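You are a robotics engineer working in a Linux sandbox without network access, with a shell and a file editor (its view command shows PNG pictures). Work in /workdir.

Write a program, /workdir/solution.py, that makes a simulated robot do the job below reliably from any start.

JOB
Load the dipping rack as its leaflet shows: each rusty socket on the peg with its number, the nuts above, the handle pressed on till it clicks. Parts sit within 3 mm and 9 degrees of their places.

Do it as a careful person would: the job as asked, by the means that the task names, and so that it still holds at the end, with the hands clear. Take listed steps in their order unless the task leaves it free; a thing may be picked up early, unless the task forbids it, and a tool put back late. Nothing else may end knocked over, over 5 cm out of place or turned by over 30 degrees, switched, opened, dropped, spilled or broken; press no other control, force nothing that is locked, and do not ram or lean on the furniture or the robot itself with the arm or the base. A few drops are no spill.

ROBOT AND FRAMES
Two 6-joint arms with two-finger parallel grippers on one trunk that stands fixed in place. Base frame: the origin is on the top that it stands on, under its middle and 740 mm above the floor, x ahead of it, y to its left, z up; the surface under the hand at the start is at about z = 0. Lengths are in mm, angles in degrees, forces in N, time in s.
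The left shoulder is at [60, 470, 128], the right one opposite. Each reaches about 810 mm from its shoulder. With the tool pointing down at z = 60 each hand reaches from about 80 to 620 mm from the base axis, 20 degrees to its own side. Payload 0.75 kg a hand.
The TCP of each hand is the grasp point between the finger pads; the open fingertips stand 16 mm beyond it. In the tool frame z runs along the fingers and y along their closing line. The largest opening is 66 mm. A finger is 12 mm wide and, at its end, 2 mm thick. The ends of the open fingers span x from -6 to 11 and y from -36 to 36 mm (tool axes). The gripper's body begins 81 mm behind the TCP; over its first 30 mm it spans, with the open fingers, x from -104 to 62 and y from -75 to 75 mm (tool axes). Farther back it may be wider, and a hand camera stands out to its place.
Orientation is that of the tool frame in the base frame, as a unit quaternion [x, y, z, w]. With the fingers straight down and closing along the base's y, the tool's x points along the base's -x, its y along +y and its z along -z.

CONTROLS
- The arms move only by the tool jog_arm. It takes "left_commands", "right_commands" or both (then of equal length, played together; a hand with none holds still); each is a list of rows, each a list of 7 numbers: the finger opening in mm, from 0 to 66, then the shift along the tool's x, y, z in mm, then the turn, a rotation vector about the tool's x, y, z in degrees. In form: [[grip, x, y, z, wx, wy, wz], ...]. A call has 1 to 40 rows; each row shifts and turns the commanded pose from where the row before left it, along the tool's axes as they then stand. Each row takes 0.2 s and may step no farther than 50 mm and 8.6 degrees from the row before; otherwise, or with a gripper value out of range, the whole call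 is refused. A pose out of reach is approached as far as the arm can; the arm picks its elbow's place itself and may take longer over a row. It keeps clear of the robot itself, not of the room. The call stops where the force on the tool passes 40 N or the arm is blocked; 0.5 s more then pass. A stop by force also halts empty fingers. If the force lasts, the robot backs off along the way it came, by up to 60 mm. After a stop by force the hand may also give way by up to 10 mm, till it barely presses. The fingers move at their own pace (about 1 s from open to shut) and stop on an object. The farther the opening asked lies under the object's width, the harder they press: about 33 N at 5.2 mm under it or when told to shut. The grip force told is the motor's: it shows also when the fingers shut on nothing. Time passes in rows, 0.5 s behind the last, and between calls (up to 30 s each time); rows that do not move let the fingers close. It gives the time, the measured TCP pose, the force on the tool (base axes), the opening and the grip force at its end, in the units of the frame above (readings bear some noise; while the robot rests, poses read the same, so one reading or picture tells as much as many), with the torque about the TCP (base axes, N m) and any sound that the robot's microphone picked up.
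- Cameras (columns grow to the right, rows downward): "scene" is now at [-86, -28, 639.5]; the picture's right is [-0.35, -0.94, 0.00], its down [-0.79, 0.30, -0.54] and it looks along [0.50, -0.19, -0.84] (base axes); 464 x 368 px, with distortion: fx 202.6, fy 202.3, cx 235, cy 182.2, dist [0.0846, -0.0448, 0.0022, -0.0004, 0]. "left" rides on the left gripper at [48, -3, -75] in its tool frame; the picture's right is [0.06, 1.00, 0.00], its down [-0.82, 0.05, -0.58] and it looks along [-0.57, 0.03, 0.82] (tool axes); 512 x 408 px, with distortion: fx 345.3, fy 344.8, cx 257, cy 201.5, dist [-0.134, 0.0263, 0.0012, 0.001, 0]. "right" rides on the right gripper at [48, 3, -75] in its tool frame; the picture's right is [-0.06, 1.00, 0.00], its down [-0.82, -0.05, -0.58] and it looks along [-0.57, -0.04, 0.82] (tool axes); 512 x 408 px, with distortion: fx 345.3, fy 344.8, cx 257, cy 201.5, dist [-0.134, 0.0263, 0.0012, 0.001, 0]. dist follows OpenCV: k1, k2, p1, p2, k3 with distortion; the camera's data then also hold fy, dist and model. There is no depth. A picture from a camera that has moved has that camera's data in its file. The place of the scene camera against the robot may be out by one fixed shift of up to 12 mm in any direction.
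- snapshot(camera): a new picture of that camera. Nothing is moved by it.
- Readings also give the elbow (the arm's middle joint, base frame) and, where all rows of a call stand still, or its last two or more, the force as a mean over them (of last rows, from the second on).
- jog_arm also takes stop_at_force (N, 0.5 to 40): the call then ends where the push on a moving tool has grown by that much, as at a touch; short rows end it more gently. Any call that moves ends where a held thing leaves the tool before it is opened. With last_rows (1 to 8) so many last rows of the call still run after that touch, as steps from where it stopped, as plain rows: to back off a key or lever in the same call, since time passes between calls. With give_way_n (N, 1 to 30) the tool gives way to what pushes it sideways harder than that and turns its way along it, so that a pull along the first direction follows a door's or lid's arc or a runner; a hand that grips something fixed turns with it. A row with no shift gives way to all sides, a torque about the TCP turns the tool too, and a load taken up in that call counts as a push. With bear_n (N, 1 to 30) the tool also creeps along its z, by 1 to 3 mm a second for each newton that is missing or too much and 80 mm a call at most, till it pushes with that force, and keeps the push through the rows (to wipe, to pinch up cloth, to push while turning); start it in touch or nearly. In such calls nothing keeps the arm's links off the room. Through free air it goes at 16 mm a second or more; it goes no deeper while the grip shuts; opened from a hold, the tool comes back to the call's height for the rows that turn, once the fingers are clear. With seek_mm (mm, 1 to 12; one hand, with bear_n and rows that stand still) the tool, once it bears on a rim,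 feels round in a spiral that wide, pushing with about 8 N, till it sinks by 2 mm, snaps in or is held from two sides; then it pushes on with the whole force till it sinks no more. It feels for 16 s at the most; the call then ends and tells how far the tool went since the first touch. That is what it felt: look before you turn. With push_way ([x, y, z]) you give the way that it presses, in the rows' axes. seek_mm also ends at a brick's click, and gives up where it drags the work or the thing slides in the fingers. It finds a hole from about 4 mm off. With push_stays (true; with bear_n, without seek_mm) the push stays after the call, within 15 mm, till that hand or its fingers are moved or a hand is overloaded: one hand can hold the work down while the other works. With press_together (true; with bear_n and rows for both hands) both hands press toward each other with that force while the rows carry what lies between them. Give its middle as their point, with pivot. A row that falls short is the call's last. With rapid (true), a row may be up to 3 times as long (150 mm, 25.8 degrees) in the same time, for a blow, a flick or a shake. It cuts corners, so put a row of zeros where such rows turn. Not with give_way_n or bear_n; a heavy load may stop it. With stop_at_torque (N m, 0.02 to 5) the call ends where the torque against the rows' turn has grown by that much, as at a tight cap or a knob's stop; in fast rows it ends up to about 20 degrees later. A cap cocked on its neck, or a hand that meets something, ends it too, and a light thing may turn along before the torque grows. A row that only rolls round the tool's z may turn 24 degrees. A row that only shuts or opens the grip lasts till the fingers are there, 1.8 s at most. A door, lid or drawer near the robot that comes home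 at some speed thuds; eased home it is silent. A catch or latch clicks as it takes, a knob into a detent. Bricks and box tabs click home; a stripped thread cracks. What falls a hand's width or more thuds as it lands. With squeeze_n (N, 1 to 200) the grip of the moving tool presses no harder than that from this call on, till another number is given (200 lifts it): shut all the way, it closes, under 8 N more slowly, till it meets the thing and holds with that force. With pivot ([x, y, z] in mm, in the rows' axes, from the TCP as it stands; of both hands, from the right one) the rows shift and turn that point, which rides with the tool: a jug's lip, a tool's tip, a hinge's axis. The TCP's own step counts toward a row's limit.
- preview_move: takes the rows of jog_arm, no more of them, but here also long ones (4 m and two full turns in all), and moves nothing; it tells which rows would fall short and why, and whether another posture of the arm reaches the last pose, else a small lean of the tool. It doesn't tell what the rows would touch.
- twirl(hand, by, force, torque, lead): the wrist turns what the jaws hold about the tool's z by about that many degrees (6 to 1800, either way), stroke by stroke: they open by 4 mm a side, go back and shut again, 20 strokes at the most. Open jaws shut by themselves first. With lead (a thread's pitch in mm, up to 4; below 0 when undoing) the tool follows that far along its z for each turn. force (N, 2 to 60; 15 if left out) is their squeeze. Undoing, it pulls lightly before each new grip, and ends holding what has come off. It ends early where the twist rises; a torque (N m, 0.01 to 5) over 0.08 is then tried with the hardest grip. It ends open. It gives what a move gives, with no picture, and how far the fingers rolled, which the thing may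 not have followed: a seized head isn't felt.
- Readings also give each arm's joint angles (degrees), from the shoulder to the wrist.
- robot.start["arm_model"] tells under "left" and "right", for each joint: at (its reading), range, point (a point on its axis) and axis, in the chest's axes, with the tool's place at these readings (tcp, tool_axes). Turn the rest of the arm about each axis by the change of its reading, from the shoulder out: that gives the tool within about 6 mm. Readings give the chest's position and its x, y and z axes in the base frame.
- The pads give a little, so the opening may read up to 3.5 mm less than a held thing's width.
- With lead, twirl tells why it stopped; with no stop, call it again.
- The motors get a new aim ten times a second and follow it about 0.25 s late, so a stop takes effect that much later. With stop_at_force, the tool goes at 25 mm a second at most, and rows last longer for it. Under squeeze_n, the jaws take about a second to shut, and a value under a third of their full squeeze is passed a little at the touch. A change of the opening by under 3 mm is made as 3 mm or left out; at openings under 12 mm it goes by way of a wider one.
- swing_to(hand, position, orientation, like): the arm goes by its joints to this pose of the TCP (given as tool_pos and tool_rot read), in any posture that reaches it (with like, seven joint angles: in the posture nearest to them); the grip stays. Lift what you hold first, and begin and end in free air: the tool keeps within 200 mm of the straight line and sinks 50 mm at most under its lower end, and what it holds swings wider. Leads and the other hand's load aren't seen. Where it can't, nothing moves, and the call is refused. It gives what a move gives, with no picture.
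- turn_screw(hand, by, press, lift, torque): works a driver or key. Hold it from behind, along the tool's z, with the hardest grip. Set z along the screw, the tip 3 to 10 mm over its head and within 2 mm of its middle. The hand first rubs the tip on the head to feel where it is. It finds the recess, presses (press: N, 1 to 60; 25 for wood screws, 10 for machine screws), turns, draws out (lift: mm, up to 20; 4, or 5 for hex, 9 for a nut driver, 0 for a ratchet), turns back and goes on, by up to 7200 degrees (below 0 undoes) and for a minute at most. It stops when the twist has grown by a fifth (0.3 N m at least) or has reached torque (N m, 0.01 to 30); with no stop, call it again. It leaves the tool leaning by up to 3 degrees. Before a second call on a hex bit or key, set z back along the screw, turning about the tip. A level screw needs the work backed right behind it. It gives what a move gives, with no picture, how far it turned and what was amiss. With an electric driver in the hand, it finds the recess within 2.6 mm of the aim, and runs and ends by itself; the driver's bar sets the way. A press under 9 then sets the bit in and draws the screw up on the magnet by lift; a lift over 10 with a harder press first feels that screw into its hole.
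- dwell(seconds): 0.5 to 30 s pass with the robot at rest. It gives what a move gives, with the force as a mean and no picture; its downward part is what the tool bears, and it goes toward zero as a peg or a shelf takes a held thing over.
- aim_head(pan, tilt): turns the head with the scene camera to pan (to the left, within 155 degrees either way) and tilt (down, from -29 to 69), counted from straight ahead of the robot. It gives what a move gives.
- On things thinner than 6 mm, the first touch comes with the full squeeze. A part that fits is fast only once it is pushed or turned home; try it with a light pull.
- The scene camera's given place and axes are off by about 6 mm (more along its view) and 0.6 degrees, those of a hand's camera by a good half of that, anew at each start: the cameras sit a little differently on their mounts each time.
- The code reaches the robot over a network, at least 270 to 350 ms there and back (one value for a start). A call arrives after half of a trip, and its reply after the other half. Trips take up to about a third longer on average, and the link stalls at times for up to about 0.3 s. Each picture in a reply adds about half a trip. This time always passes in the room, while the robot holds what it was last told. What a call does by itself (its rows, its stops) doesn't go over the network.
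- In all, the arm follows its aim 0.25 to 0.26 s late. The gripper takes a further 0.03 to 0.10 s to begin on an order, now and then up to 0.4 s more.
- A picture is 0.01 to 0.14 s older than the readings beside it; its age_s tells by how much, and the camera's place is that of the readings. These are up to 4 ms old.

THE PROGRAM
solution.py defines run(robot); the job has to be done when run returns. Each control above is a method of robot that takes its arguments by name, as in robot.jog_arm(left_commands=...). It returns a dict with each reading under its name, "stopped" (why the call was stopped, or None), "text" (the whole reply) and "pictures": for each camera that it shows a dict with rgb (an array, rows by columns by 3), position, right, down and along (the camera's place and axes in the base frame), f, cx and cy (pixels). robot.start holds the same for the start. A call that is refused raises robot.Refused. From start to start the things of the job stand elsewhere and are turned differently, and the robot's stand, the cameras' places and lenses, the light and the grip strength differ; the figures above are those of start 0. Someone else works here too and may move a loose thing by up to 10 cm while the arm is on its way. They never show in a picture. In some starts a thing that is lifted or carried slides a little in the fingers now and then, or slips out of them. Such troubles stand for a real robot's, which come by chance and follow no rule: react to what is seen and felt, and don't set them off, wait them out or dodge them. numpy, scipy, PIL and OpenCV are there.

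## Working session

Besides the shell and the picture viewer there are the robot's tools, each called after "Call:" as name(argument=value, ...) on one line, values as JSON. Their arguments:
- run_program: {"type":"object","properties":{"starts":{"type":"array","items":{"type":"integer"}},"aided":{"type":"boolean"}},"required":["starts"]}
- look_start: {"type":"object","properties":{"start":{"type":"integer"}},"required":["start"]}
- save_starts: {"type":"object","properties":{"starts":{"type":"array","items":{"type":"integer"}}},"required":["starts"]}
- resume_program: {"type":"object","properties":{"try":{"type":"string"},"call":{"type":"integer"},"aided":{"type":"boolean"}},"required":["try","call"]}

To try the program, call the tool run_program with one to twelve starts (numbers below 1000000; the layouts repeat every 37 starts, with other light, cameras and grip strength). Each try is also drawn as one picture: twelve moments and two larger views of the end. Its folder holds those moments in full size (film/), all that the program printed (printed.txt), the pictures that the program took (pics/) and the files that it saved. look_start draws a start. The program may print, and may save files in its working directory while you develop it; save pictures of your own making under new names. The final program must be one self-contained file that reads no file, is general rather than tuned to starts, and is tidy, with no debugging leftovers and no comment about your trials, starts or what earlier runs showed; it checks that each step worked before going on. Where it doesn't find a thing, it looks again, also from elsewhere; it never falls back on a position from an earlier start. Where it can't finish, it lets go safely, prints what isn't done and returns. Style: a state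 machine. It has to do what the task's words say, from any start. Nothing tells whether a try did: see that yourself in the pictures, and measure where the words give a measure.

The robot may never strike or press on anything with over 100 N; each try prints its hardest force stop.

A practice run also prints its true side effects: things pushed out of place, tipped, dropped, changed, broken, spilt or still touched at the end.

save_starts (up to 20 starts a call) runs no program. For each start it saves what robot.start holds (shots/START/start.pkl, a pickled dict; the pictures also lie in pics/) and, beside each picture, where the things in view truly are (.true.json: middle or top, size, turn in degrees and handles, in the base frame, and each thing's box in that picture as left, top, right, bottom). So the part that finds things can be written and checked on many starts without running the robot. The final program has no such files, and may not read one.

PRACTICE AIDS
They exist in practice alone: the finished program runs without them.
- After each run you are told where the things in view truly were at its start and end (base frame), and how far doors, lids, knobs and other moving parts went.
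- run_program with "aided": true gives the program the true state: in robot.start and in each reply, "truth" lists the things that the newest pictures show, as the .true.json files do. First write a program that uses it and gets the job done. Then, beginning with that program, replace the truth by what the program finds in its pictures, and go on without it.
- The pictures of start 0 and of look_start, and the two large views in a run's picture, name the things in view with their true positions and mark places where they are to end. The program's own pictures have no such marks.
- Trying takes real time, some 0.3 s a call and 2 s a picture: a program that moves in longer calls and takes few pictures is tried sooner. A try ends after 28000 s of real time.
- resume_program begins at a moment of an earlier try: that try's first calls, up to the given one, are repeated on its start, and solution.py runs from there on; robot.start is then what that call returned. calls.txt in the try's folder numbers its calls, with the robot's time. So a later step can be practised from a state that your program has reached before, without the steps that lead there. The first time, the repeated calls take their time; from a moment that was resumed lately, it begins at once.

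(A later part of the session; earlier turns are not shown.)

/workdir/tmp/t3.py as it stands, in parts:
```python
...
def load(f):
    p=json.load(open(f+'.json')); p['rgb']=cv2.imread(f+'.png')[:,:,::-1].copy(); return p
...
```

```bash
cd /workdir && ls && wc -l src/* tmp/*.py && cat src/a_geom.py
```

```text
pics
runs
shots
solution.py
src
start0
tmp
  103 src/a_geom.py
  158 src/b_arm.py
  158 src/c_view.py
  104 src/d_plate.py
   17 tmp/cam.py
   12 tmp/dev.py
   86 tmp/fit.py
   25 tmp/kin.py
   12 tmp/mont.py
  523 tmp/sol.py
   20 tmp/t1.py
   14 tmp/t2.py
   31 tmp/t3.py
   16 tmp/t4.py
   43 tmp/t5.py
   11 tmp/t6.py
   30 tmp/t7.py
   19 tmp/t8.py
   15 tmp/tab.py
   43 tmp/xl.py
 1440 total
"""Loads the dipping rack: tube, sockets, deck, nuts, collar and handle, in the leaflet's order.

Both arms are first calibrated on the rack's hole pattern. Every part is then measured with a hand
camera, brought near the right arm if need be, measured again in the grip and felt onto its place.
Lengths are in mm and angles in degrees; a pose is a pair (position, rotation matrix).
"""
from dataclasses import dataclass

import cv2
import numpy as np
from scipy.optimize import linear_sum_assignment
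from scipy.spatial.transform import Rotation

UP = np.array([0.0, 0.0, 1.0])


# ---------------------------------------------------------------- geometry

def turn(vector):
    return cv2.Rodrigues(np.radians(np.asarray(vector, float)))[0]


def turn_vector(R):
    return Rotation.from_matrix(R).as_rotvec(degrees=True)


def rx(angle):
    return turn([angle, 0, 0])


def ry(angle):
    return turn([0, angle, 0])


def rz(angle):
    return turn([0, 0, angle])


def norm(v):
    return np.linalg.norm(v, axis=-1)


def wrap(angle, period=360.0):
    return (angle + period / 2) % period - period / 2


def bearing(v):
    return np.degrees(np.arctan2(v[..., 1], v[..., 0]))


def polar(radius, angle, z=0.0):
    a = np.radians(angle)
    return np.stack(np.broadcast_arrays(radius * np.cos(a), radius * np.sin(a), z), -1)


def compose(a, b):
    return a[0] + a[1] @ b[0], a[1] @ b[1]


def invert(a):
    return -a[1].T @ a[0], a[1].T


def apply(pose, points):
    return np.asarray(points, float) @ pose[1].T + pose[0]


def nudged(pose, step):
    """The pose shifted and turned along its own axes."""
    return compose(pose, (step[:3], turn(step[3:])))


def lean(R):
    """Angle between a frame's z axis and the vertical."""
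    return np.degrees(np.arccos(np.clip(R[2, 2], -1, 1)))


def heading(R):
    """Turn of a nearly upright frame about the vertical."""
    return np.degrees(np.arctan2(R[1, 0] - R[0, 1], R[0, 0] + R[1, 1]))


def hand_turn(yaw, pitch=0.0, roll=0.0):
    """Fingers down, the camera facing towards yaw; pitch swings the fingers that way."""
    return rz(yaw) @ ry(-pitch) @ rx(roll) @ ry(180)


def jacobian(function, x, step=1e-3):
    value = function(x)
    return value, np.stack([(function(x + e * step) - value) / step for e in np.eye(len(x))], 1)


def minimise(residuals, x, rounds):
    for _ in range(rounds):
        value, J = jacobian(residuals, x)
        x = x - np.linalg.lstsq(J, value, rcond=None)[0]
    return x


class Trouble(Exception):
    """A step did not work."""
```

```bash
cd /workdir && cat src/b_arm.py
```

```text
# ---------------------------------------------------------------- arms

UPPER_ARM, FOREARM, HAND = np.array([60.0, 0.0, 300.0]), 300.0, 199.7
FINGERTIP = 16.0
OPEN = 66.0
WRIST_SAG = 3.9e-3
ELBOW_LIMIT_Y = 552.0


class Arm:
    """One arm. Joint vectors are motor readings; poses are true ones, through the calibration."""

    def __init__(self, robot, side):
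        self.robot, self.side = robot, side
        self.sign = 1.0 if side == "left" else -1.0
        start = robot.start
        self.shoulder = np.add(start["arm_model"][side]["point"][1], start["chest position"])
        self.calibration = np.zeros(12)
        self.read(start)
        self.mount = compose(invert(self.forward(self.q)), told_pose(start["pictures"][side]))
        self.aim = self.q.copy()
        self.grip = OPEN
        self.lag = {1: np.array([0.03, 0.35, 0.45, 0.25, 0.1, 0.1]),
                    -1: np.array([-0.06, -1.05, -0.3, 0.05, -0.22, -0.22])}

    def chain(self, q):
        """The tool's pose, and the axes of the forearm's roll and the wrist's pitch."""
        upper = rz(-self.sign * q[0]) @ ry(q[1])
        fore = upper @ ry(q[2])
        wrist = fore @ rz(-self.sign * q[3]) @ ry(q[4])
        p = self.shoulder + upper @ UPPER_ARM + fore[:, 2] * FOREARM + wrist[:, 2] * HAND
        return (p, wrist @ rz(-self.sign * q[5])), -self.sign * fore[:, 2], wrist[:, 1]

    def forward(self, q):
        return self.chain(q)[0]

    def inverse(self, pose):
        p, R = pose
        w = p - R[:, 2] * HAND - self.shoulder
        upper, kink = norm(UPPER_ARM), np.degrees(np.arctan2(UPPER_ARM[0], UPPER_ARM[2]))
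        bend = np.arccos(np.clip((w @ w - upper ** 2 - FOREARM ** 2) / (2 * upper * FOREARM), -1, 1))
        lift = (np.arctan2(norm(w[:2]), w[2])
                - np.arctan2(FOREARM * np.sin(bend), upper + FOREARM * np.cos(bend)))
        M = (rz(bearing(w)) @ ry(np.degrees(lift + bend))).T @ R
        return np.array([-self.sign * bearing(w), np.degrees(lift) - kink, np.degrees(bend) + kink,
                         -self.sign * bearing(M[:, 2]), lean(M),
                         -self.sign * np.degrees(np.arctan2(M[2, 1], -M[2, 0]))])

    def error(self, q, calibration):
        """How far the joints truly stand from their readings: offsets and the sag of the wrist."""
        (_, R), roll_axis, pitch_axis = self.chain(q)
        centre = 95 * R[:, 2] - 10 * R[:, 0]
        moment = WRIST_SAG * np.array([-centre[1], centre[0], 0.0])
        return calibration[6:] + [0, 0, 0, roll_axis @ moment, pitch_axis @ moment, 0]

    def tool(self, q=None):
        q = self.q if q is None else q
        return self.forward(q + self.error(q, self.calibration))

    def camera(self, q, calibration):
        tool = self.forward(q + self.error(q, calibration))
        return compose(tool, (self.mount[0] + calibration[:3], turn(calibration[3:6]) @ self.mount[1]))

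    def joints(self, pose):
        q = self.inverse(pose)
        q = q - self.error(q, self.calibration)
        q[5] = wrap(q[5])
        return q

    def margin(self, pose):
        """Degrees by which a pose stays within the joints' ranges and the elbow off the side wall."""
        q = self.joints(pose)
        elbow = abs(self.shoulder[1]) - UPPER_ARM[2] * np.sin(np.radians(q[1])) * np.sin(np.radians(q[0]))
        return min(67 - q[1], q[2] - 26, 160 - q[2], 110 - abs(q[3]), q[4] - 12, 123 - q[4],
                   171 - abs(q[5]), (ELBOW_LIMIT_Y - elbow) / 5)

    def read(self, reply):
        side = self.side
        self.reply = reply
        self.q = self.inverse((np.array(reply[side + "_tool_pos"], float),
                               Rotation.from_quat(reply[side + "_tool_rot"]).as_matrix()))
        self.gap = reply[side + "_finger_gap"]
        self.force = np.array(reply[side + "_wrist_force"], float)

    def look(self):
        picture = self.robot.snapshot(camera=self.side)["pictures"][self.side]
        q = self.inverse(compose(told_pose(picture), invert(self.mount)))
        view = View(picture, self.camera(q, self.calibration))
        view.q, view.tool = q, self.tool(q)
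        view.hide_fingers(self.gap)
        return view

    def send(self, aims, **options):
        """Commands the joint vectors one after another; returns why the arm stopped, if it did."""
        for first in range(0, len(aims), 40):
            batch = aims[first:first + 40]
            poses = [self.forward(q) for q in [self.aim, *batch]]
            steps = [compose(invert(a), b) for a, b in zip(poses, poses[1:])]
            rows = [[float(v) for v in (self.grip, *p, *turn_vector(R))] for p, R in steps]
            self.read(self.robot.jog_arm(**{self.side + "_commands": rows}, **options))
            self.aim = np.array(batch[-1])
            if self.reply["stopped"]:
                self.aim = self.q.copy()
                return self.reply["stopped"]
        return None

    def through(self, targets, step=30.0, **options):
        """Moves through joint vectors, leading each joint by its friction."""
        aims, aim, last, lead = [], self.aim, self.q, self.aim - self.q
        for q in targets:
            way = q - last
            lead = np.where(abs(way) > 0.02, np.where(way > 0, self.lag[1], self.lag[-1]), lead)
            shift, R = compose(invert(self.forward(aim)), self.forward(q + lead))
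            count = int(max(norm(shift) / step, abs(q + lead - aim).max() / 7.5, norm(turn_vector(R)) / 7.5)) + 1
            aims += [aim + (q + lead - aim) * (i + 1) / count for i in range(count)]
            aim, last = q + lead, q
        return self.send(aims, **options)

    def line(self, goal, step=20.0, **options):
        p, R = self.tool()
        swing = turn_vector(R.T @ goal[1])
        count = int(max(norm(goal[0] - p) / step, norm(swing) / 6)) + 1
        poses = [(p + (goal[0] - p) * t, R @ turn(swing * t)) for t in np.linspace(0, 1, count + 1)[1:]]
        return self.through([self.joints(pose) for pose in poses], step + 15, **options)

    def settle(self, goal, across=1.0, along=1.0, angle=0.8, tries=8):
        """Works against the joints' friction until the tool is at the goal within the tolerances."""
        scale = np.array([across, across, along, angle, angle, angle])

        def miss(q):
            p, R = self.tool(q)
            return np.r_[p - goal[0], turn_vector(R @ goal[1].T)] / scale

        def worst(m):
            return max(norm(m[:2]), abs(m[2]), norm(m[3:5]), abs(m[5]))

        for _ in range(tries):
            off, J = jacobian(miss, self.q)
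            if worst(off) < 1:
                return True
            for free in ([0, 3, 4, 5], [0, 2, 3, 4, 5], [0, 1, 2, 3, 4, 5]):
                way = np.zeros(6)
                way[free] = -np.linalg.lstsq(J[:, free], off, rcond=None)[0]
                if worst(off + J @ way) < 0.7:
                    break
            before = self.q.copy()
            if self.through([before + way]):
                return False
            for j in np.flatnonzero(abs(way) > 0.05):
                lag, short = self.lag[1 if way[j] > 0 else -1], before[j] + way[j] - self.q[j]
                lag[j] = np.clip(lag[j] + (0.8 if j in (1, 2) else 0.35) * short, -2.5, 2.5)
        return worst(miss(self.q)) < 1

    def fingers(self, opening, **options):
        self.grip = float(np.clip(opening, 0, OPEN))
        return self.send([self.aim] * 2, **options)
```

```bash
cd /workdir && cat src/c_view.py src/d_plate.py && cat solution.py tmp/dev.py tmp/build.sh
```

```text
# ---------------------------------------------------------------- pictures

def told_pose(picture):
    u, _, v = np.linalg.svd(np.array([picture["right"], picture["down"], picture["along"]], float).T)
    return np.array(picture["position"], float), u @ v


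def sample(image, pixels):
    grid = pixels.reshape(-1, pixels.shape[-2], 2).astype(np.float32)
    values = cv2.remap(image, grid[..., 0], grid[..., 1], cv2.INTER_CUBIC, borderMode=cv2.BORDER_REPLICATE)
    return values.reshape(pixels.shape[:-1] + image.shape[2:])


class View:
    """A picture with its camera's pose and a mask of what cannot be used in it."""

    def __init__(self, picture, pose):
        self.rgb = picture["rgb"].astype(np.float32)
        self.pose = pose
        self.focal = np.array([picture["f"], picture.get("fy", picture["f"])])
        self.centre = np.array([picture["cx"], picture["cy"]])
        self.dist = np.array(picture.get("dist", np.zeros(5)), float)
        self.hidden = np.ones(self.rgb.shape[:2], np.uint8)
        self.hidden[3:-3, 3:-3] = 0
        self.q = self.tool = None

    def project(self, points):
        X = (points - self.pose[0]) @ self.pose[1]
        depth = np.maximum(X[..., 2], 1.0)
        x, y = X[..., 0] / depth, X[..., 1] / depth
        k1, k2, p1, p2, k3 = self.dist
        r2 = np.minimum(x * x + y * y, 2.0)
        gain = 1 + r2 * (k1 + r2 * (k2 + r2 * k3))
        return np.stack([x * gain + 2 * p1 * x * y + p2 * (r2 + 2 * x * x),
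                         y * gain + 2 * p2 * x * y + p1 * (r2 + 2 * y * y)], -1) * self.focal + self.centre

    def on_plane(self, pixels, z):
        K = np.array([[self.focal[0], 0, self.centre[0]], [0, self.focal[1], self.centre[1]], [0, 0, 1]])
        flat = cv2.undistortPoints(np.asarray(pixels, float).reshape(-1, 1, 2), K, self.dist)[:, 0]
        rays = np.c_[flat, np.ones(len(flat))] @ self.pose[1].T
        return self.pose[0] + rays * ((z - self.pose[0][2]) / rays[:, 2:])

    def shows(self, pixels):
        height, width = self.hidden.shape
        u = np.clip(np.round(pixels[..., 0]), 0, width - 1).astype(int)
        v = np.clip(np.round(pixels[..., 1]), 0, height - 1).astype(int)
        return self.hidden[v, u] == 0

    def hide(self, points, grow=1):
        hull = cv2.convexHull(np.clip(self.project(points), -3000, 3000).round().astype(np.int32))
        cv2.fillConvexPoly(self.hidden, hull, 1)
        cv2.polylines(self.hidden, [hull], True, 1, grow)

    def hide_fingers(self, gap):
        g = cv2.GaussianBlur(self.rgb.max(2), (0, 0), 1.5)
        m = cv2.morphologyEx((g < 85).astype(np.uint8), cv2.MORPH_OPEN, np.ones((19, 19), np.uint8))
        self.hidden |= cv2.dilate(m, np.ones((9, 9), np.uint8))


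@dataclass
class Edges:
    """Points on a thing's edges, in its own frame, with the way along and the way out at each.

    A sense of 1 is an edge that gets brighter outwards, -1 darker, 0 a thin dark line and 2 any change.
    """
    points: np.ndarray
    along: np.ndarray
    out: np.ndarray
    sense: np.ndarray

    @staticmethod
    def of(points, along, out, sense):
        return Edges(points, np.broadcast_to(along, points.shape), np.broadcast_to(out, points.shape),
                     np.full(len(points), sense))

    @staticmethod
    def join(pieces):
        return Edges(*(np.concatenate(field) for field in zip(*(vars(e).values() for e in pieces))))

    def only(self, keep):
        return Edges(*(field[keep] for field in vars(self).values()))

    def in_picture(self, view, pose):
        """Pixels of the points, and the unit normals there."""
        pixels = view.project(apply(pose, self.points))
        along = view.project(apply(pose, self.points + 0.1 * self.along)) - pixels
        out = view.project(apply(pose, self.points + 0.1 * self.out)) - pixels
        normals = along[:, ::-1] * [1, -1] / (norm(along)[:, None] + 1e-9)
        return pixels, normals * np.sign((normals * out).sum(1))[:, None]


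def circle(centre, radius, sense, count=48):
    angles = np.arange(count) * 360 / count
    return Edges.of(centre + polar(radius, angles), polar(1, angles + 90), polar(1, angles), sense)


def edge_strength(view, shade, edges, pixels, normals, offsets):
    """How well each offset along each normal looks like the edge; the offsets are half a pixel apart."""
    spread = np.arange(offsets[0] - 2, offsets[-1] + 2.1, 0.5)
    colours = sample(view.rgb, pixels[:, None] + spread[:, None] * normals[:, None])
    values = colours @ np.asarray(shade, np.float32)
    sense = edges.sense[:, None]
    line = (values[:, 8:] + values[:, :-8]) / 2 - values[:, 4:-4]
    change = norm(colours[:, 6:-2] - colours[:, 2:-6]) / 1.5
    return np.select([sense == 0, sense == 2], [line, change], sense * (values[:, 6:-2] - values[:, 2:-6]))


def find_edges(view, shade, edges, pose, reach):
    """The nearest strong edge to each point: its pixel, normal and strength, and whether it is in view."""
    pixels, normals = edges.in_picture(view, pose)
    offsets = np.arange(-reach, reach + 0.1, 0.5)
    strength = edge_strength(view, shade, edges, pixels, normals, offsets)
    a, b, c = strength[:, :-2], strength[:, 1:-1], strength[:, 2:]
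    peaks = np.where((b >= a) & (b >= c), b, 0)
    best = (peaks * np.exp(-0.5 * (offsets[1:-1] / reach) ** 2)).argmax(1)
    a, b, c, peaks = (v[np.arange(len(best)), best] for v in (a, b, c, peaks))
    offset = offsets[best + 1] + 0.25 * np.clip((a - c) / np.minimum(a - 2 * b + c, -1e-6), -1, 1)
    found = pixels + offset[:, None] * normals
    shown = view.shows(pixels)
    return found, normals, peaks * shown * view.shows(found), shown


@dataclass
class Fit:
    pose: tuple
    match: float
    seen: float


def fit_edges(views, shape, shade, pose, spread, reaches=(5, 3, 2, 2)):
    """Fits a pose to the edges in some views; spread is how far each of its six values may be off.

    shape gives the edges for an eye's position. The match is the share of the points in view that lie
    on an edge, and seen the share in view.
    """
    step = np.zeros(6)
    for reach in reaches:
        now = nudged(pose, step)
        shapes = [shape(apply(invert(now), view.pose[0])) for view in views]
        results = [find_edges(view, shade, edges, now, reach) for view, edges in zip(views, shapes)]
        found, normals, strength, shown = (np.concatenate(field) for field in zip(*results))

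        def misses(x):
            moved = nudged(pose, x)
            pixels = np.concatenate([v.project(apply(moved, e.points)) for v, e in zip(views, shapes)])
            return ((pixels - found) * normals).sum(1)

        trust = np.clip((strength - 4) / 20, 0, 1)
        for _ in range(3):
            miss, J = jacobian(misses, step)
            weight = trust / (1 + (miss / (0.3 * reach)) ** 2)
            prior = np.asarray(spread, float) ** -2
            step = step - np.linalg.solve(J.T @ (J * weight[:, None]) + np.diag(prior),
                                          J.T @ (weight * miss) + prior * step)
    hits = np.clip((strength - 4) / 6, 0, 1) * np.exp(-0.5 * (misses(step) / 0.9) ** 2)
    return Fit(nudged(pose, step), hits.sum() / max(shown.sum(), 1), shown.mean())


# ---------------------------------------------------------------- the rack's plates

BASE_RADIUS, BASE_TOP = 80.0, 5.5
PEG_CIRCLE, PEG_ANGLES = 48.0, 30.0 + 60 * np.arange(6)
RINGS = {24: 17.43, 22: 15.81, 19: 14.5, 17: 12.93, 14: 11.5, 12: 9.95}
HOLES = np.concatenate([polar(radius, 60.0 * np.arange(6)) for radius in (30, 46, 62)])
GREY = (1 / 3, 1 / 3, 1 / 3)


def base_edges(numbers=()):
    """Holes and rim of the base's top, and the rings round the pegs if their numbers are known."""
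    return Edges.join([circle(hole, 3.05, 1, 12) for hole in HOLES]
                      + [circle(np.zeros(3), BASE_RADIUS, -1, 120)]
                      + [circle(polar(PEG_CIRCLE, a), RINGS[n], 0, 32) for a, n in zip(PEG_ANGLES, numbers)])


def match_holes(view, centre, span):
    """Pose of a plate's top from its pattern of holes, searched for around a centre."""
    rim = 66
    axis = np.arange(-span - rim, span + rim + 1.0)
    pixels = view.project(centre + np.stack([*np.meshgrid(axis, axis, indexing="ij"), np.zeros((len(axis),) * 2)], -1))
    flat = cv2.GaussianBlur(sample(np.log(view.rgb.mean(2) + 15), pixels), (0, 0), 1.3)
    around = np.min([np.roll(flat, tuple(p[:2].round().astype(int)), (0, 1))
                     for p in polar(5.5, 30.0 * np.arange(12))], 0)
    depth = (around - flat) * view.shows(pixels)
    peaks = (depth == cv2.dilate(depth, np.ones((7, 7)))) & (depth > 0.15)
    if peaks.sum() < 6:
        return None
    near = np.exp(-0.5 * (cv2.distanceTransform((~peaks).astype(np.uint8), cv2.DIST_L2, 3) / 3) ** 2)
    yaws = np.arange(-30, 30, 3)
    votes = np.array([sum(near[u:u + 2 * span + 1, v:v + 2 * span + 1]
                          for u, v, _ in (HOLES @ rz(yaw).T).round().astype(int) + rim) for yaw in yaws])
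    k, u, v = np.unravel_index(votes.argmax(), votes.shape)
    first = (centre + [u - span, v - span, 0], rz(yaws[k]))
    spots, step = pixels[peaks], np.zeros(6)
    scale = view.focal[0] / norm(centre - view.pose[0])
    for tolerance in (6, 5, 3, 2):
        distance = norm(spots[:, None] - view.project(apply(nudged(first, step), HOLES)))
        close = distance.min(1) < tolerance * scale
        holes = HOLES[distance.argmin(1)[close]]
        step = minimise(lambda x: np.r_[(view.project(apply(nudged(first, x), holes)) - spots[close]).ravel(),
                                        x * [0.03, 0.03, 0.03, 0.3, 0.3, 0.3]], step, 2)
    return nudged(first, step) if close.sum() >= 7 else None


def ring_strengths(view, pose):
    """For each peg, how clearly the ring of each socket number shows round it."""
    table = np.zeros((6, 6))
    for i, angle in enumerate(PEG_ANGLES):
        for j, radius in enumerate(RINGS.values()):
            ring = circle(polar(PEG_CIRCLE, angle), radius, 0, 32)
            pixels, normals = ring.in_picture(view, pose)
            strength = edge_strength(view, GREY, ring, pixels, normals, [0.0])[:, 0]
            table[i, j] = (strength * view.shows(pixels)).mean()
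    return table


class Rack:
    """The rack's base: where it stands, and the calibration of both arms against it."""

    def __init__(self, arms, centre):
        self.arms = arms
        self.pose = (np.array([*centre[:2], BASE_TOP]), np.eye(3))
        self.sightings = []
        self.rings = np.zeros((6, 6))

    def numbers(self):
        """The socket number at each peg."""
        return [list(RINGS)[j] for j in linear_sum_assignment(self.rings, maximize=True)[1]]

    def sight(self, arm, view):
        pose = match_holes(view, self.pose[0], 45)
        if pose is None:
            return False
        pose = (pose[0], pose[1] @ rz(-60 * round((heading(pose[1]) - heading(self.pose[1])) / 60)))
        fit = fit_edges([view], lambda eye: base_edges(), GREY, pose, [30] * 3 + [10] * 3, (4, 3, 2))
        if fit.match < 0.5 or fit.seen < 0.45:
            return False
        self.rings += ring_strengths(view, fit.pose)
        edges = base_edges(self.numbers())
        fit = fit_edges([view], lambda eye: edges, GREY, fit.pose, [30] * 3 + [10] * 3, (2, 2))
        self.sightings.append((arm, view.q, compose(invert(view.pose), fit.pose)))
        self.calibrate()
        return True

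    def calibrate(self):
        spread = np.array([3, 3, 3, 0.3, 0.3, 0.3, 1, 0.5, 0.7, 3, 3, 3])

        def residuals(x):
            values = dict(zip(self.arms, x[4:].reshape(2, 12)))
            out = [(x[2:3] - BASE_TOP) / 0.2, (x[4:].reshape(2, 12) / spread).ravel()]
            for arm, q, seen in self.sightings:
                p, R = compose(arm.camera(q, values[arm]), seen)
                miss = np.r_[(p - x[:3]) / 0.3, np.degrees(cv2.Rodrigues(R @ rz(-x[3]))[0][:, 0]) / 0.1]
                out.append(miss / (1 + miss @ miss / 30) ** 0.25)
            return np.concatenate(out)

        x = minimise(residuals, np.r_[self.pose[0], heading(self.pose[1]),
                                      np.ravel([arm.calibration for arm in self.arms])], 4)
        self.pose = (x[:3], rz(x[3]))
        for arm, values in zip(self.arms, x[4:].reshape(2, 12)):
            arm.calibration = values


import sys; sys.path.insert(0,'/workdir/tmp')
from dev import *
from sol import *
def run(robot):
    tofile(); robot=Rec(robot)
    L,R=Arm(robot,'left'),Arm(robot,'right')
    B=np.array([*pickle.load(open('/workdir/tmp/bases.pkl','rb'))[startno()%37],0.])
    rack=Rack([L,R],B); V=[]
    def go(a,pose): return a.through([a.joints(pose)],45)
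    def lookat(Q,d,t=None): return ((rack.pose[0] if t is None else t)-Q@(np.array([-.57,0,.82])*d+[48,0,-75]),Q)
    go(L,(np.array([330,380,220.]),hand_turn(-20)))
    for y,p,r,d in [(50,-15,0,260),(0,0,8,300),(-50,-15,-8,240),(-95,-5,0,300),(20,-10,-10,250),(80,5,10,330),(130,-15,-8,240),(170,0,8,300),(200,-15,0,250),(100,-10,0,240)]:
        pose=lookat(hand_turn(y,p,r),d); print(R.margin(pose),pose[0])
        if R.margin(pose)<0: continue
        go(R,pose); v=R.look(); print(rack.sight(R,v),rack.pose[0],R.calibration,rack.numbers())
    go(R,(np.array([330,-380,220.]),hand_turn(20)))
    for y,p,r,d in [(-65,5,0,290),(-100,10,8,300),(-130,10,10,330),(-65,20,-8,380),(-30,10,-10,330),(-65,-5,0,330)]:
        pose=lookat(hand_turn(y,p,r),d); print(L.margin(pose),pose[0])
        if L.margin(pose)<0: continue
        go(L,pose); v=L.look(); print(rack.sight(L,v),rack.pose[0],L.calibration)
    T=robot.start['truth']
    for a,o in ((L,R),(R,L)):
        go(o,(np.array([330,380*o.sign,220.]),hand_turn(-20*o.sign)))
        for t in T:
            c=np.array(t['centre']); az=bearing(c-a.shoulder)
            if norm((c-a.shoulder)[:2])>(560 if a is L else 640) or (a is L and c[1]<20): continue
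            for pitch in (0,12,25):
                Q=hand_turn(az,pitch); pose=(np.array([c[0],c[1],20])-Q[:,2]*60,Q)
                if a.margin(pose)>0: break
            else: print('no',t['name'],c); continue
            up=(pose[0]+[0,0,55],Q)
            p,Rr=a.tool()
            if p[2]<120 and a.margin((p+[0,0,55],Rr))>0: a.line((p+[0,0,55],Rr))
            go(a,up if a.margin(up)>0 else pose); a.line(pose); e0=a.tool()[0]-pose[0]; n=len(robot.log)
            ok=a.settle(pose,.5,1,.8); print(t['name'],pitch,e0,ok,len(robot.log)-n,a.tool()[0]-pose[0],a.reply['stopped'])
            v=a.look(); v.truth=t; v.gap=a.gap; v.side=a.side; V.append(v)
        p,Rr=a.tool(); a.line((p+[0,0,50],Rr))
    go(R,(np.array([330,-380,220.]),hand_turn(20)))
    R.line((np.array([250,-250,150.]),hand_turn(100)))
    for g in (66,50,33,24,18):
        R.fingers(g); v=R.look(); v.truth=None; v.gap=R.gap; v.side='right'; V.append(v)
    print(R.lag,L.lag)
    pickle.dump((V,rack.pose),open('views.pkl','wb'))
import sys,os,pickle,numpy as np
np.set_printoptions(precision=2,suppress=True,linewidth=170)
def startno(): return int(os.getcwd().split('start')[-1].split('_')[0])
class Rec:
    """records all calls and replies"""
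    def __init__(s,robot): s.__dict__.update(robot=robot,log=[],start=robot.start,Refused=robot.Refused)
    def __getattr__(s,n):
        def f(**kw):
            r=getattr(s.robot,n)(**kw); s.log.append((n,kw,r)); return r
        return f
def tofile():
    sys.stdout=open('out.txt','w',buffering=1)
cd /workdir; cat src/[a-z]_*.py > tmp/sol.py
```

```bash
cd /workdir && ls runs runs/008_start0 runs/008_start3 && cat runs/008_start0/out.txt | head -60; echo; cat runs/008_start3/out.txt | head -60; cat tmp/t7.py tmp/t5.py tmp/xl.py
```

```text
runs:
002_start1
004_start0
005_start0
006_start0
006_start1
006_start2
007_start0
008_start0
008_start3

runs/008_start0:
calls.txt
film
film.png
out.txt
pics
printed.txt
solution.py

runs/008_start3:
calls.txt
film
film.png
out.txt
pics
printed.txt
solution.py
25.63997696751541 [ 283.78 -149.74  164.92]
True [ 324.16 -103.03    5.5 ] [-0.1   0.05  0.45  0.    0.    0.    0.    0.09  0.11 -0.38 -0.31  0.1 ] [24, 12, 14, 17, 19, 22]
14.672278997550041 [ 201.16 -126.83  174.84]
True [ 324.89 -106.93    5.51] [ 0.45 -2.11  1.44 -0.03 -0.12  0.03  0.05 -0.07  0.5  -0.72 -0.57  1.31] [24, 12, 14, 17, 19, 22]
33.08408121303087 [302.8  -54.24 145.  ]
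True [ 324.76 -106.62    5.51] [ 0.86 -1.89  1.25 -0.09 -0.2   0.04  0.06  0.02  0.59 -0.82 -0.77  2.28] [24, 12, 14, 17, 19, 22]
12.650441017548026 [334.14   0.6  186.58]
True [ 324.59 -106.1     5.52] [ 0.85 -1.9   1.82 -0.14 -0.23  0.04  0.09  0.1   0.5  -0.96 -0.74  2.89] [24, 12, 14, 17, 19, 22]
27.160411729371845 [ 250.31 -109.12  148.01]
True [ 324.82 -105.95    5.52] [ 0.66 -2.04  1.91 -0.13 -0.22  0.05  0.08  0.13  0.54 -1.13 -0.82  3.26] [24, 12, 14, 17, 19, 22]
15.948429219468313 [ 331.12 -265.82  185.2 ]
True [ 325.19 -105.79    5.51] [ 0.72 -2.25  2.3  -0.09 -0.28  0.06  0.02  0.18  0.53 -1.28 -0.84  3.61] [24, 12, 14, 17, 19, 22]
25.58385370410084 [ 347.27 -158.48  145.  ]
True [ 325.56 -105.49    5.52] [ 0.45 -2.44  2.83 -0.05 -0.26  0.06 -0.02  0.21  0.51 -1.52 -0.87  4.11] [24, 12, 14, 17, 19, 22]
-15.197442867739293 [ 450.83 -103.41  174.86]
22.563931712639572 [379.72 -85.77 155.55]
True [ 325.39 -104.69    5.54] [ 0.21 -2.75  3.57 -0.03 -0.24  0.07 -0.03  0.21  0.51 -1.83 -0.94  4.97] [24, 12, 14, 17, 19, 22]
28.53839356241458 [ 336.9  -169.98  140.91]
True [ 323.28 -102.83    5.55] [ 0.1  -3.01  3.9  -0.01 -0.27  0.08  0.25  0.24  0.49 -1.96 -0.98  5.41] [24, 12, 14, 17, 19, 22]
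39.710870587814725 [267.9   15.94 157.51]

25.29622271216782 [ 292.78 -152.74  164.92]
True [ 329.45 -104.92    5.5 ] [-0.06 -0.01  0.17 -0.    0.   -0.   -0.    0.04  0.06  0.19  0.13 -0.05] [24, 12, 14, 17, 19, 22]
14.81534474359512 [ 206.45 -128.72  174.84]
True [ 327.34 -105.09    5.5 ] [-0.05 -0.64  0.63 -0.05 -0.08  0.    0.01 -0.09  0.28  0.25  0.27 -0.33] [24, 12, 14, 17, 19, 22]
33.423172484328575 [305.26 -52.4  144.99]
True [ 324.84 -103.51    5.51] [ 0.44  0.25  0.96 -0.12 -0.26 -0.   -0.01  0.01  0.25  0.5   0.48  0.04] [24, 12, 14, 17, 19, 22]
10.8973763970397 [334.22   3.71 186.58]
True [ 322.55 -102.05    5.52] [ 0.41  0.55  1.39 -0.13 -0.27 -0.    0.01  0.07  0.16  0.65  0.71  0.17] [24, 12, 14, 17, 19, 22]
28.27396370811222 [ 248.27 -105.07  148.01]
True [ 320.11 -100.76    5.52] [ 0.31  0.79  1.57 -0.14 -0.27 -0.    0.01  0.1   0.18  0.8   0.9   0.22] [24, 12, 14, 17, 19, 22]
15.823105509486732 [ 326.41 -260.64  185.21]
True [316.72 -99.12   5.54] [ 0.83  0.69  1.42 -0.18 -0.32 -0.   -0.04  0.19  0.24  0.99  1.12  0.19] [24, 12, 14, 17, 19, 22]
25.86225013854381 [ 338.8  -151.81  145.03]
True [310.16 -95.91   5.6 ] [ 0.54  0.83  2.51 -0.14 -0.31 -0.01  0.15  0.18  0.22  1.28  1.62  0.06] [24, 12, 14, 17, 19, 22]
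-14.258850631542016 [435.43 -93.83 174.93]
28.987336536553926 [364.32 -76.2  155.63]
True [309.34 -95.49   5.61] [ 0.14  0.98  3.03 -0.08 -0.3  -0.01  0.17  0.13  0.19  1.32  1.74 -0.01] [24, 12, 14, 17, 19, 22]
28.585832647111168 [ 320.85 -160.79  140.98]
True [309.18 -95.38   5.62] [ 0.12  0.98  3.12 -0.07 -0.3  -0.01  0.19  0.14  0.17  1.32  1.76 -0.02] [24, 12, 14, 17, 19, 22]
37.52577800655663 [253.8   23.38 157.58]
from t5 import *
def gfeat(h,q):
    p,R,pts,ax=fk(h,q,True); g=np.array([0,0,-1.])
    tq=lambda j,c: ax[j]@np.cross(c-pts[j],g)/1000
    com=pts[3]+R[:,2]*95
    G=grav(h,q)
    return G,np.array([ax[j]@np.cross(-R[:,0],g) for j in range(6)])
DS={(s,h):[d for d in data(s,h) if d['tag']=='base'] for s in (0,1,2) for h in ('right','left')}
for k,D in DS.items():
    for d in D: d['G'],d['X']=gfeat(k[1],d['q'])
def res(v,mode,show=False):
    out=[]; K=v[:12]; i=12
    for s in (0,1,2):
        b=v[i:i+4]; i+=4; out.append([(b[2]-5)*1])
        for h in ('right','left'):
            a=v[i:i+12]; i+=12
            D=DS[s,h]; o=[]
            for d in D:
                dq=a[6:12]+K[:6]*d['G']+K[6:]*d['X']*mode
                p,R=fk(h,d['q']+dq); c=p+R@(d['cm'][0]+a[:3]); Rc=R@E(a[3:6])@E(d['cm'][1])
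                Rb=Rc@d['pose'][1].T; ob=c-Rb@d['pose'][0]
                o.append(np.r_[ob-b[:3],rv(Rb@rz(b[3]).T)*3])
            out.append(np.ravel(o)); out.append(a/[2.5,2.5,2.5,.3,.3,.3,.5,.5,.5,3,3,3]*.25)
            if show: print(s,h,'rms',np.std(o,0)/[1,1,1,3,3,3],'b',b,'cam',a[:6],'off',a[6:])
    out.append(K*.05)
    return np.concatenate(out)
for mode in (0,1):
    v0=np.r_[np.zeros(12),*([[300,-100,5,0]+[0]*24]*3)]
    S=least_squares(res,v0,args=(mode,),max_nfev=8); res(S.x,mode,True); print(S.x[:12].round(3),S.cost)
    pickle.dump(S.x,open(f'cal{mode}.pkl','wb'))
import sys,pickle,json; sys.path.insert(0,'/workdir/tmp')
from fit import *
from kin import *
from scipy.optimize import least_squares
np.set_printoptions(precision=2,suppress=True,linewidth=200)
def E(v): return Rot.from_rotvec(v,degrees=True).as_matrix()
def rv(R): return Rot.from_matrix(R).as_rotvec(degrees=True)
def grav(h,q):
    p,R,pts,ax=fk(h,q,True)
    ms=[(0.8,(pts[1]+pts[2])/2,1),(0.9,(pts[2]+pts[3])/2,2),(0.8,pts[3]+R[:,2]*95-R[:,0]*10,5)]
    return np.array([sum(ax[j]@np.cross(c-pts[j],[0,0,-9.81*m]) for m,c,l in ms if l>=j)/1000 for j in range(6)])
def data(s,h):
    D=[]
    prev=None; dirn=np.zeros(6)
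    for o in pickle.load(open(f'/workdir/tmp/pnp{s}.pkl','rb')):
        if o[0]!=h: continue
        r=o[2]; q=qread(r,h)
        c,Rc=o[6]; cm={'left':([48,-3,-75],[-28.15,-26.53,83.54]),'right':([48,3,-75],[-26.86,-28.56,90.23])}[h]
        R=Rc@E(cm[1]).T; q=ik(h,np.array(r[h+'_tool_pos']),R)
        if prev is not None: dirn=np.where(abs(q-prev)>.3,np.sign(q-prev),dirn)
        prev=q
        D.append(dict(q=q,pose=o[3],tag=o[1],dir=dirn.copy(),g=grav(h,q),lag=ik(h,*o[7][h])-q,cm=cm,F=np.array(r[h+'_wrist_force']),Tq=np.array(r[h+'_torque'])))
    return D
def resid(v,D,h,terms):
    out=[]
    for d in D:
        dq=v[10:16].copy(); i=16
        for t in terms:
            dq+=v[i:i+6]*t(d); i+=6
        p,R=fk(h,d['q']+dq); c=p+R@(d['cm'][0]+v[4:7]); Rc=R@E(v[7:10])@E(d['cm'][1])
        Rb=Rc@d['pose'][1].T; ob=c-Rb@d['pose'][0]
        out.append(np.r_[ob-v[:3],rv(Rb@rz(v[3]).T)*2])
    return np.array(out)
if __name__=='__main__':
  T={'grav':lambda d:d['g'],'dir':lambda d:d['dir'],'lag':lambda d:d['lag'],'q':lambda d:(d['q']-[50,20,70,0,90,0])/57.3,'sin':lambda d:np.sin(np.radians(d['q'])),'cos':lambda d:np.cos(np.radians(d['q'])),'sg':lambda d:np.tanh(d['g']/.03)}
  for s in (0,1,2):
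    h='right'; D=[d for d in data(s,h) if d['tag']=='base']
    for names in ([],['grav'],['dir'],['q'],['grav','dir'],['grav','dir','q'],['grav','dir','sin','cos']):
        terms=[T[n] for n in names]; v0=np.zeros(16+6*len(terms)); v0[:3]=[300,-100,5]
        f=lambda v:np.r_[resid(v,D,h,terms).ravel(),(v[2]-5)*2,v[4:7]*.1,v[7:10]*1,v[10:]*.2]
        S=least_squares(f,v0); r=resid(S.x,D,h,terms)
        print(s,names,'rms',r.std(0)*[1,1,1,.5,.5,.5],'base',S.x[:4],'cam',S.x[4:10],'off',S.x[10:16]); 
        if len(names)>1: print('      ',S.x[16:])
import numpy as np, os, pickle
from scipy.spatial.transform import Rotation as Rot
from kin import *
np.set_printoptions(precision=2,suppress=True,linewidth=160)
def pose(r,h): return np.array(r[h+'_tool_pos']), Rot.from_quat(r[h+'_tool_rot']).as_matrix()
def rv(R): return np.degrees(Rot.from_matrix(R).as_rotvec())
def ori(yaw=0,pitch=0,roll=0): return rz(yaw)@ry(-pitch)@rx(roll)@ry(180)
def ok(h,p,R):
    q=ik(h,np.array(p,float),R)
    if q is None: return False
    return q[2]>20 and q[1]<66 and 15<q[4]<122 and abs(q[5])<170 and abs(q[3])<100 and 470+(300*np.sin(np.radians(-q[1])))*np.sin(np.radians(q[0]))<545
def torows(path,g):
    return [[float(v) for v in [g,*(a[1].T@(b[0]-a[0])),*rv(a[1].T@b[1])]] for a,b in zip(path,path[1:])]
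class X:
    def __init__(s,robot):
        s.robot=robot; s.r=robot.start; s.cmd={h:pose(s.r,h) for h in ('left','right')}; s.log=[]; s.g={'left':66,'right':66}
    def go(s,h,p,R,g=None,hold=0,step=30,quiet=False,lin=False,**kw):
        if g is not None: s.g[h]=g
        p=np.array(p,float); p0,R0=s.cmd[h]
        if lin:
            w=rv(R0.T@R); n=int(max(1,np.ceil(np.linalg.norm(p-p0)/step),np.ceil(np.linalg.norm(w)/7)))
            path=[(p0+(p-p0)*t,R0@Rot.from_rotvec(w*t,degrees=True).as_matrix()) for t in np.linspace(0,1,n+1)]
        else:
            a,b=ik(h,p0,R0),ik(h,p,R)
            for n in range(1,200):
                path=[fk(h,a+(b-a)*t) for t in np.linspace(0,1,n+1)]
                rs=np.array(torows(path,0))
                if np.linalg.norm(rs[:,1:4],axis=1).max()<step and np.linalg.norm(rs[:,4:],axis=1).max()<8: break
        rs=torows(path,s.g[h])+[[s.g[h],0,0,0,0,0,0]]*hold
        for i in range(0,len(rs),40): s.r=r=s.robot.jog_arm(**{h+'_commands':rs[i:i+40]},**kw)
        s.cmd[h]=(p,R)
        pm,Rm=pose(r,h)
        if r['stopped']: s.cmd[h]=(pm,Rm)
        if not quiet: print('GO',h,p,'err',pm-p,rv(Rm@R.T),'dq',qread(r,h)-ik(h,p,R),r['stopped'],r[h+'_wrist_force'],r[h+'_finger_gap'],r['clock'])
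        return r
    def snap(s,cam,tag=''):
        r=s.robot.snapshot(camera=cam); p=r['pictures'][cam]
        s.log.append(dict(cam=cam,tag=tag,pic=p,r={k:v for k,v in s.r.items() if k not in('pictures','text')},truth=r.get('truth'),cmd=dict(s.cmd)))
        return p
    def lookat(s,h,tgt,R,d):
        return np.array(tgt,float)-R@(np.array([-.57,0,.82])*d+[48,0,-75])
    def save(s): pickle.dump(s.log,open('log.pkl','wb'))
def startno(): return int(os.getcwd().split('start')[-1].split('_')[0])
```

```bash
cd /workdir && ls runs/008_start3/pics | head -30; cat runs/008_start3/pics/$(ls runs/008_start3/pics | grep json | sed -n 4p); echo; head -20 runs/008_start3/calls.txt | cut -c1-200; python3 -c "
import json;print(json.load(open('shots/0/pics/000_scene.true.json')))" 2>&1 | cut -c1-1500; ls shots/0 shots/0/pics
```

```text
000_left.json
000_left.png
000_right.json
000_right.png
000_scene.json
000_scene.png
004_right.json
004_right.png
006_right.json
006_right.png
009_right.json
009_right.png
011_right.json
011_right.png
014_right.json
014_right.png
016_right.json
016_right.png
019_right.json
019_right.png
021_right.json
021_right.png
024_right.json
024_right.png
{"position": [274.4, -170.6, 249.2], "right": [-0.7247, 0.6887, -0.0218], "down": [0.6429, 0.6871, 0.3384], "along": [0.248, 0.2313, -0.9408], "f": 345.3, "cx": 257.0, "cy": 201.5, "fy": 344.8, "dist": [-0.134, 0.0263, 0.0012, 0.001, 0], "model": "radial", "age_s": 0.029}
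1 3.0 s jog_arm
2 5.3 s jog_arm
3 5.7 s snapshot
4 8.8 s jog_arm
5 9.2 s snapshot
6 12.1 s jog_arm
7 12.4 s snapshot
8 15.3 s jog_arm
9 15.8 s snapshot
10 20.2 s jog_arm
11 20.6 s snapshot
12 24.6 s jog_arm
13 24.9 s snapshot
14 28.0 s jog_arm
15 28.4 s snapshot
16 31.9 s jog_arm
17 32.3 s snapshot
18 36.6 s jog_arm
19 37.0 s snapshot
20 40.8 s jog_arm
{'time_s': 0.0, 'things': [{'name': 'rusty size twelve socket', 'centre': [260.0, 28.0, 13.0], 'size': [18.0, 18.0, 25.0], 'yaw': -160.0, 'tilt': 0, 'foot_top_z': [0.0, 25.0], 'box': [181, 202, 188, 210]}, {'name': 'rusty size fourteen socket', 'centre': [298.0, 119.0, 14.0], 'size': [20.0, 20.0, 27.0], 'yaw': 33.0, 'tilt': 0, 'foot_top_z': [0.0, 27.0], 'box': [152, 201, 160, 210]}, {'name': 'rusty size seventeen socket', 'centre': [493.0, 187.0, 15.0], 'size': [24.0, 24.0, 29.0], 'yaw': -98.0, 'tilt': 0, 'foot_top_z': [0.0, 29.0], 'box': [125, 164, 134, 173]}, {'name': 'rusty size nineteen socket', 'centre': [394.0, 39.0, 16.0], 'size': [26.0, 26.0, 31.0], 'yaw': 145.0, 'tilt': 0, 'foot_top_z': [0.0, 31.0], 'box': [169, 171, 178, 182]}, {'name': 'rusty size twenty-two socket', 'centre': [472.0, -40.0, 17.0], 'size': [30.0, 30.0, 33.0], 'yaw': -135.0, 'tilt': 0, 'foot_top_z': [0.0, 33.0], 'box': [184, 151, 193, 161]}, {'name': 'rusty size twenty-four socket', 'centre': [182.0, -134.0, 18.0], 'size': [33.0, 33.0, 36.0], 'yaw': -32.0, 'tilt': 0, 'foot_top_z': [0.0, 36.0], 'box': [231, 203, 242, 216]}, {'name': 'long grey tube', 'centre': [412.0, 140.0, 22.0], 'size': [22.0, 22.0, 44.0], 'yaw': -83.0, 'tilt': 0, 'foot_top_z': [0.0, 44.0], 'box': [139, 174, 149, 186]}, {'name': 'blue peg deck', 'centre': [440.0, -280.0, 13.0], 'size': [136.0, 136.0, 25.0], 'yaw': -90.0, 'tilt': 0, 'foot_top_z': [0.0, 25.0], 'box': [231, 135, 263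, 161]}, {'name': 'big rusty nut', 'centre': [259.0,
shots/0:
pics
start.pkl

shots/0/pics:
000_left.json
000_left.png
000_left.true.json
000_right.json
000_right.png
000_right.true.json
000_scene.json
000_scene.png
000_scene.true.json
```

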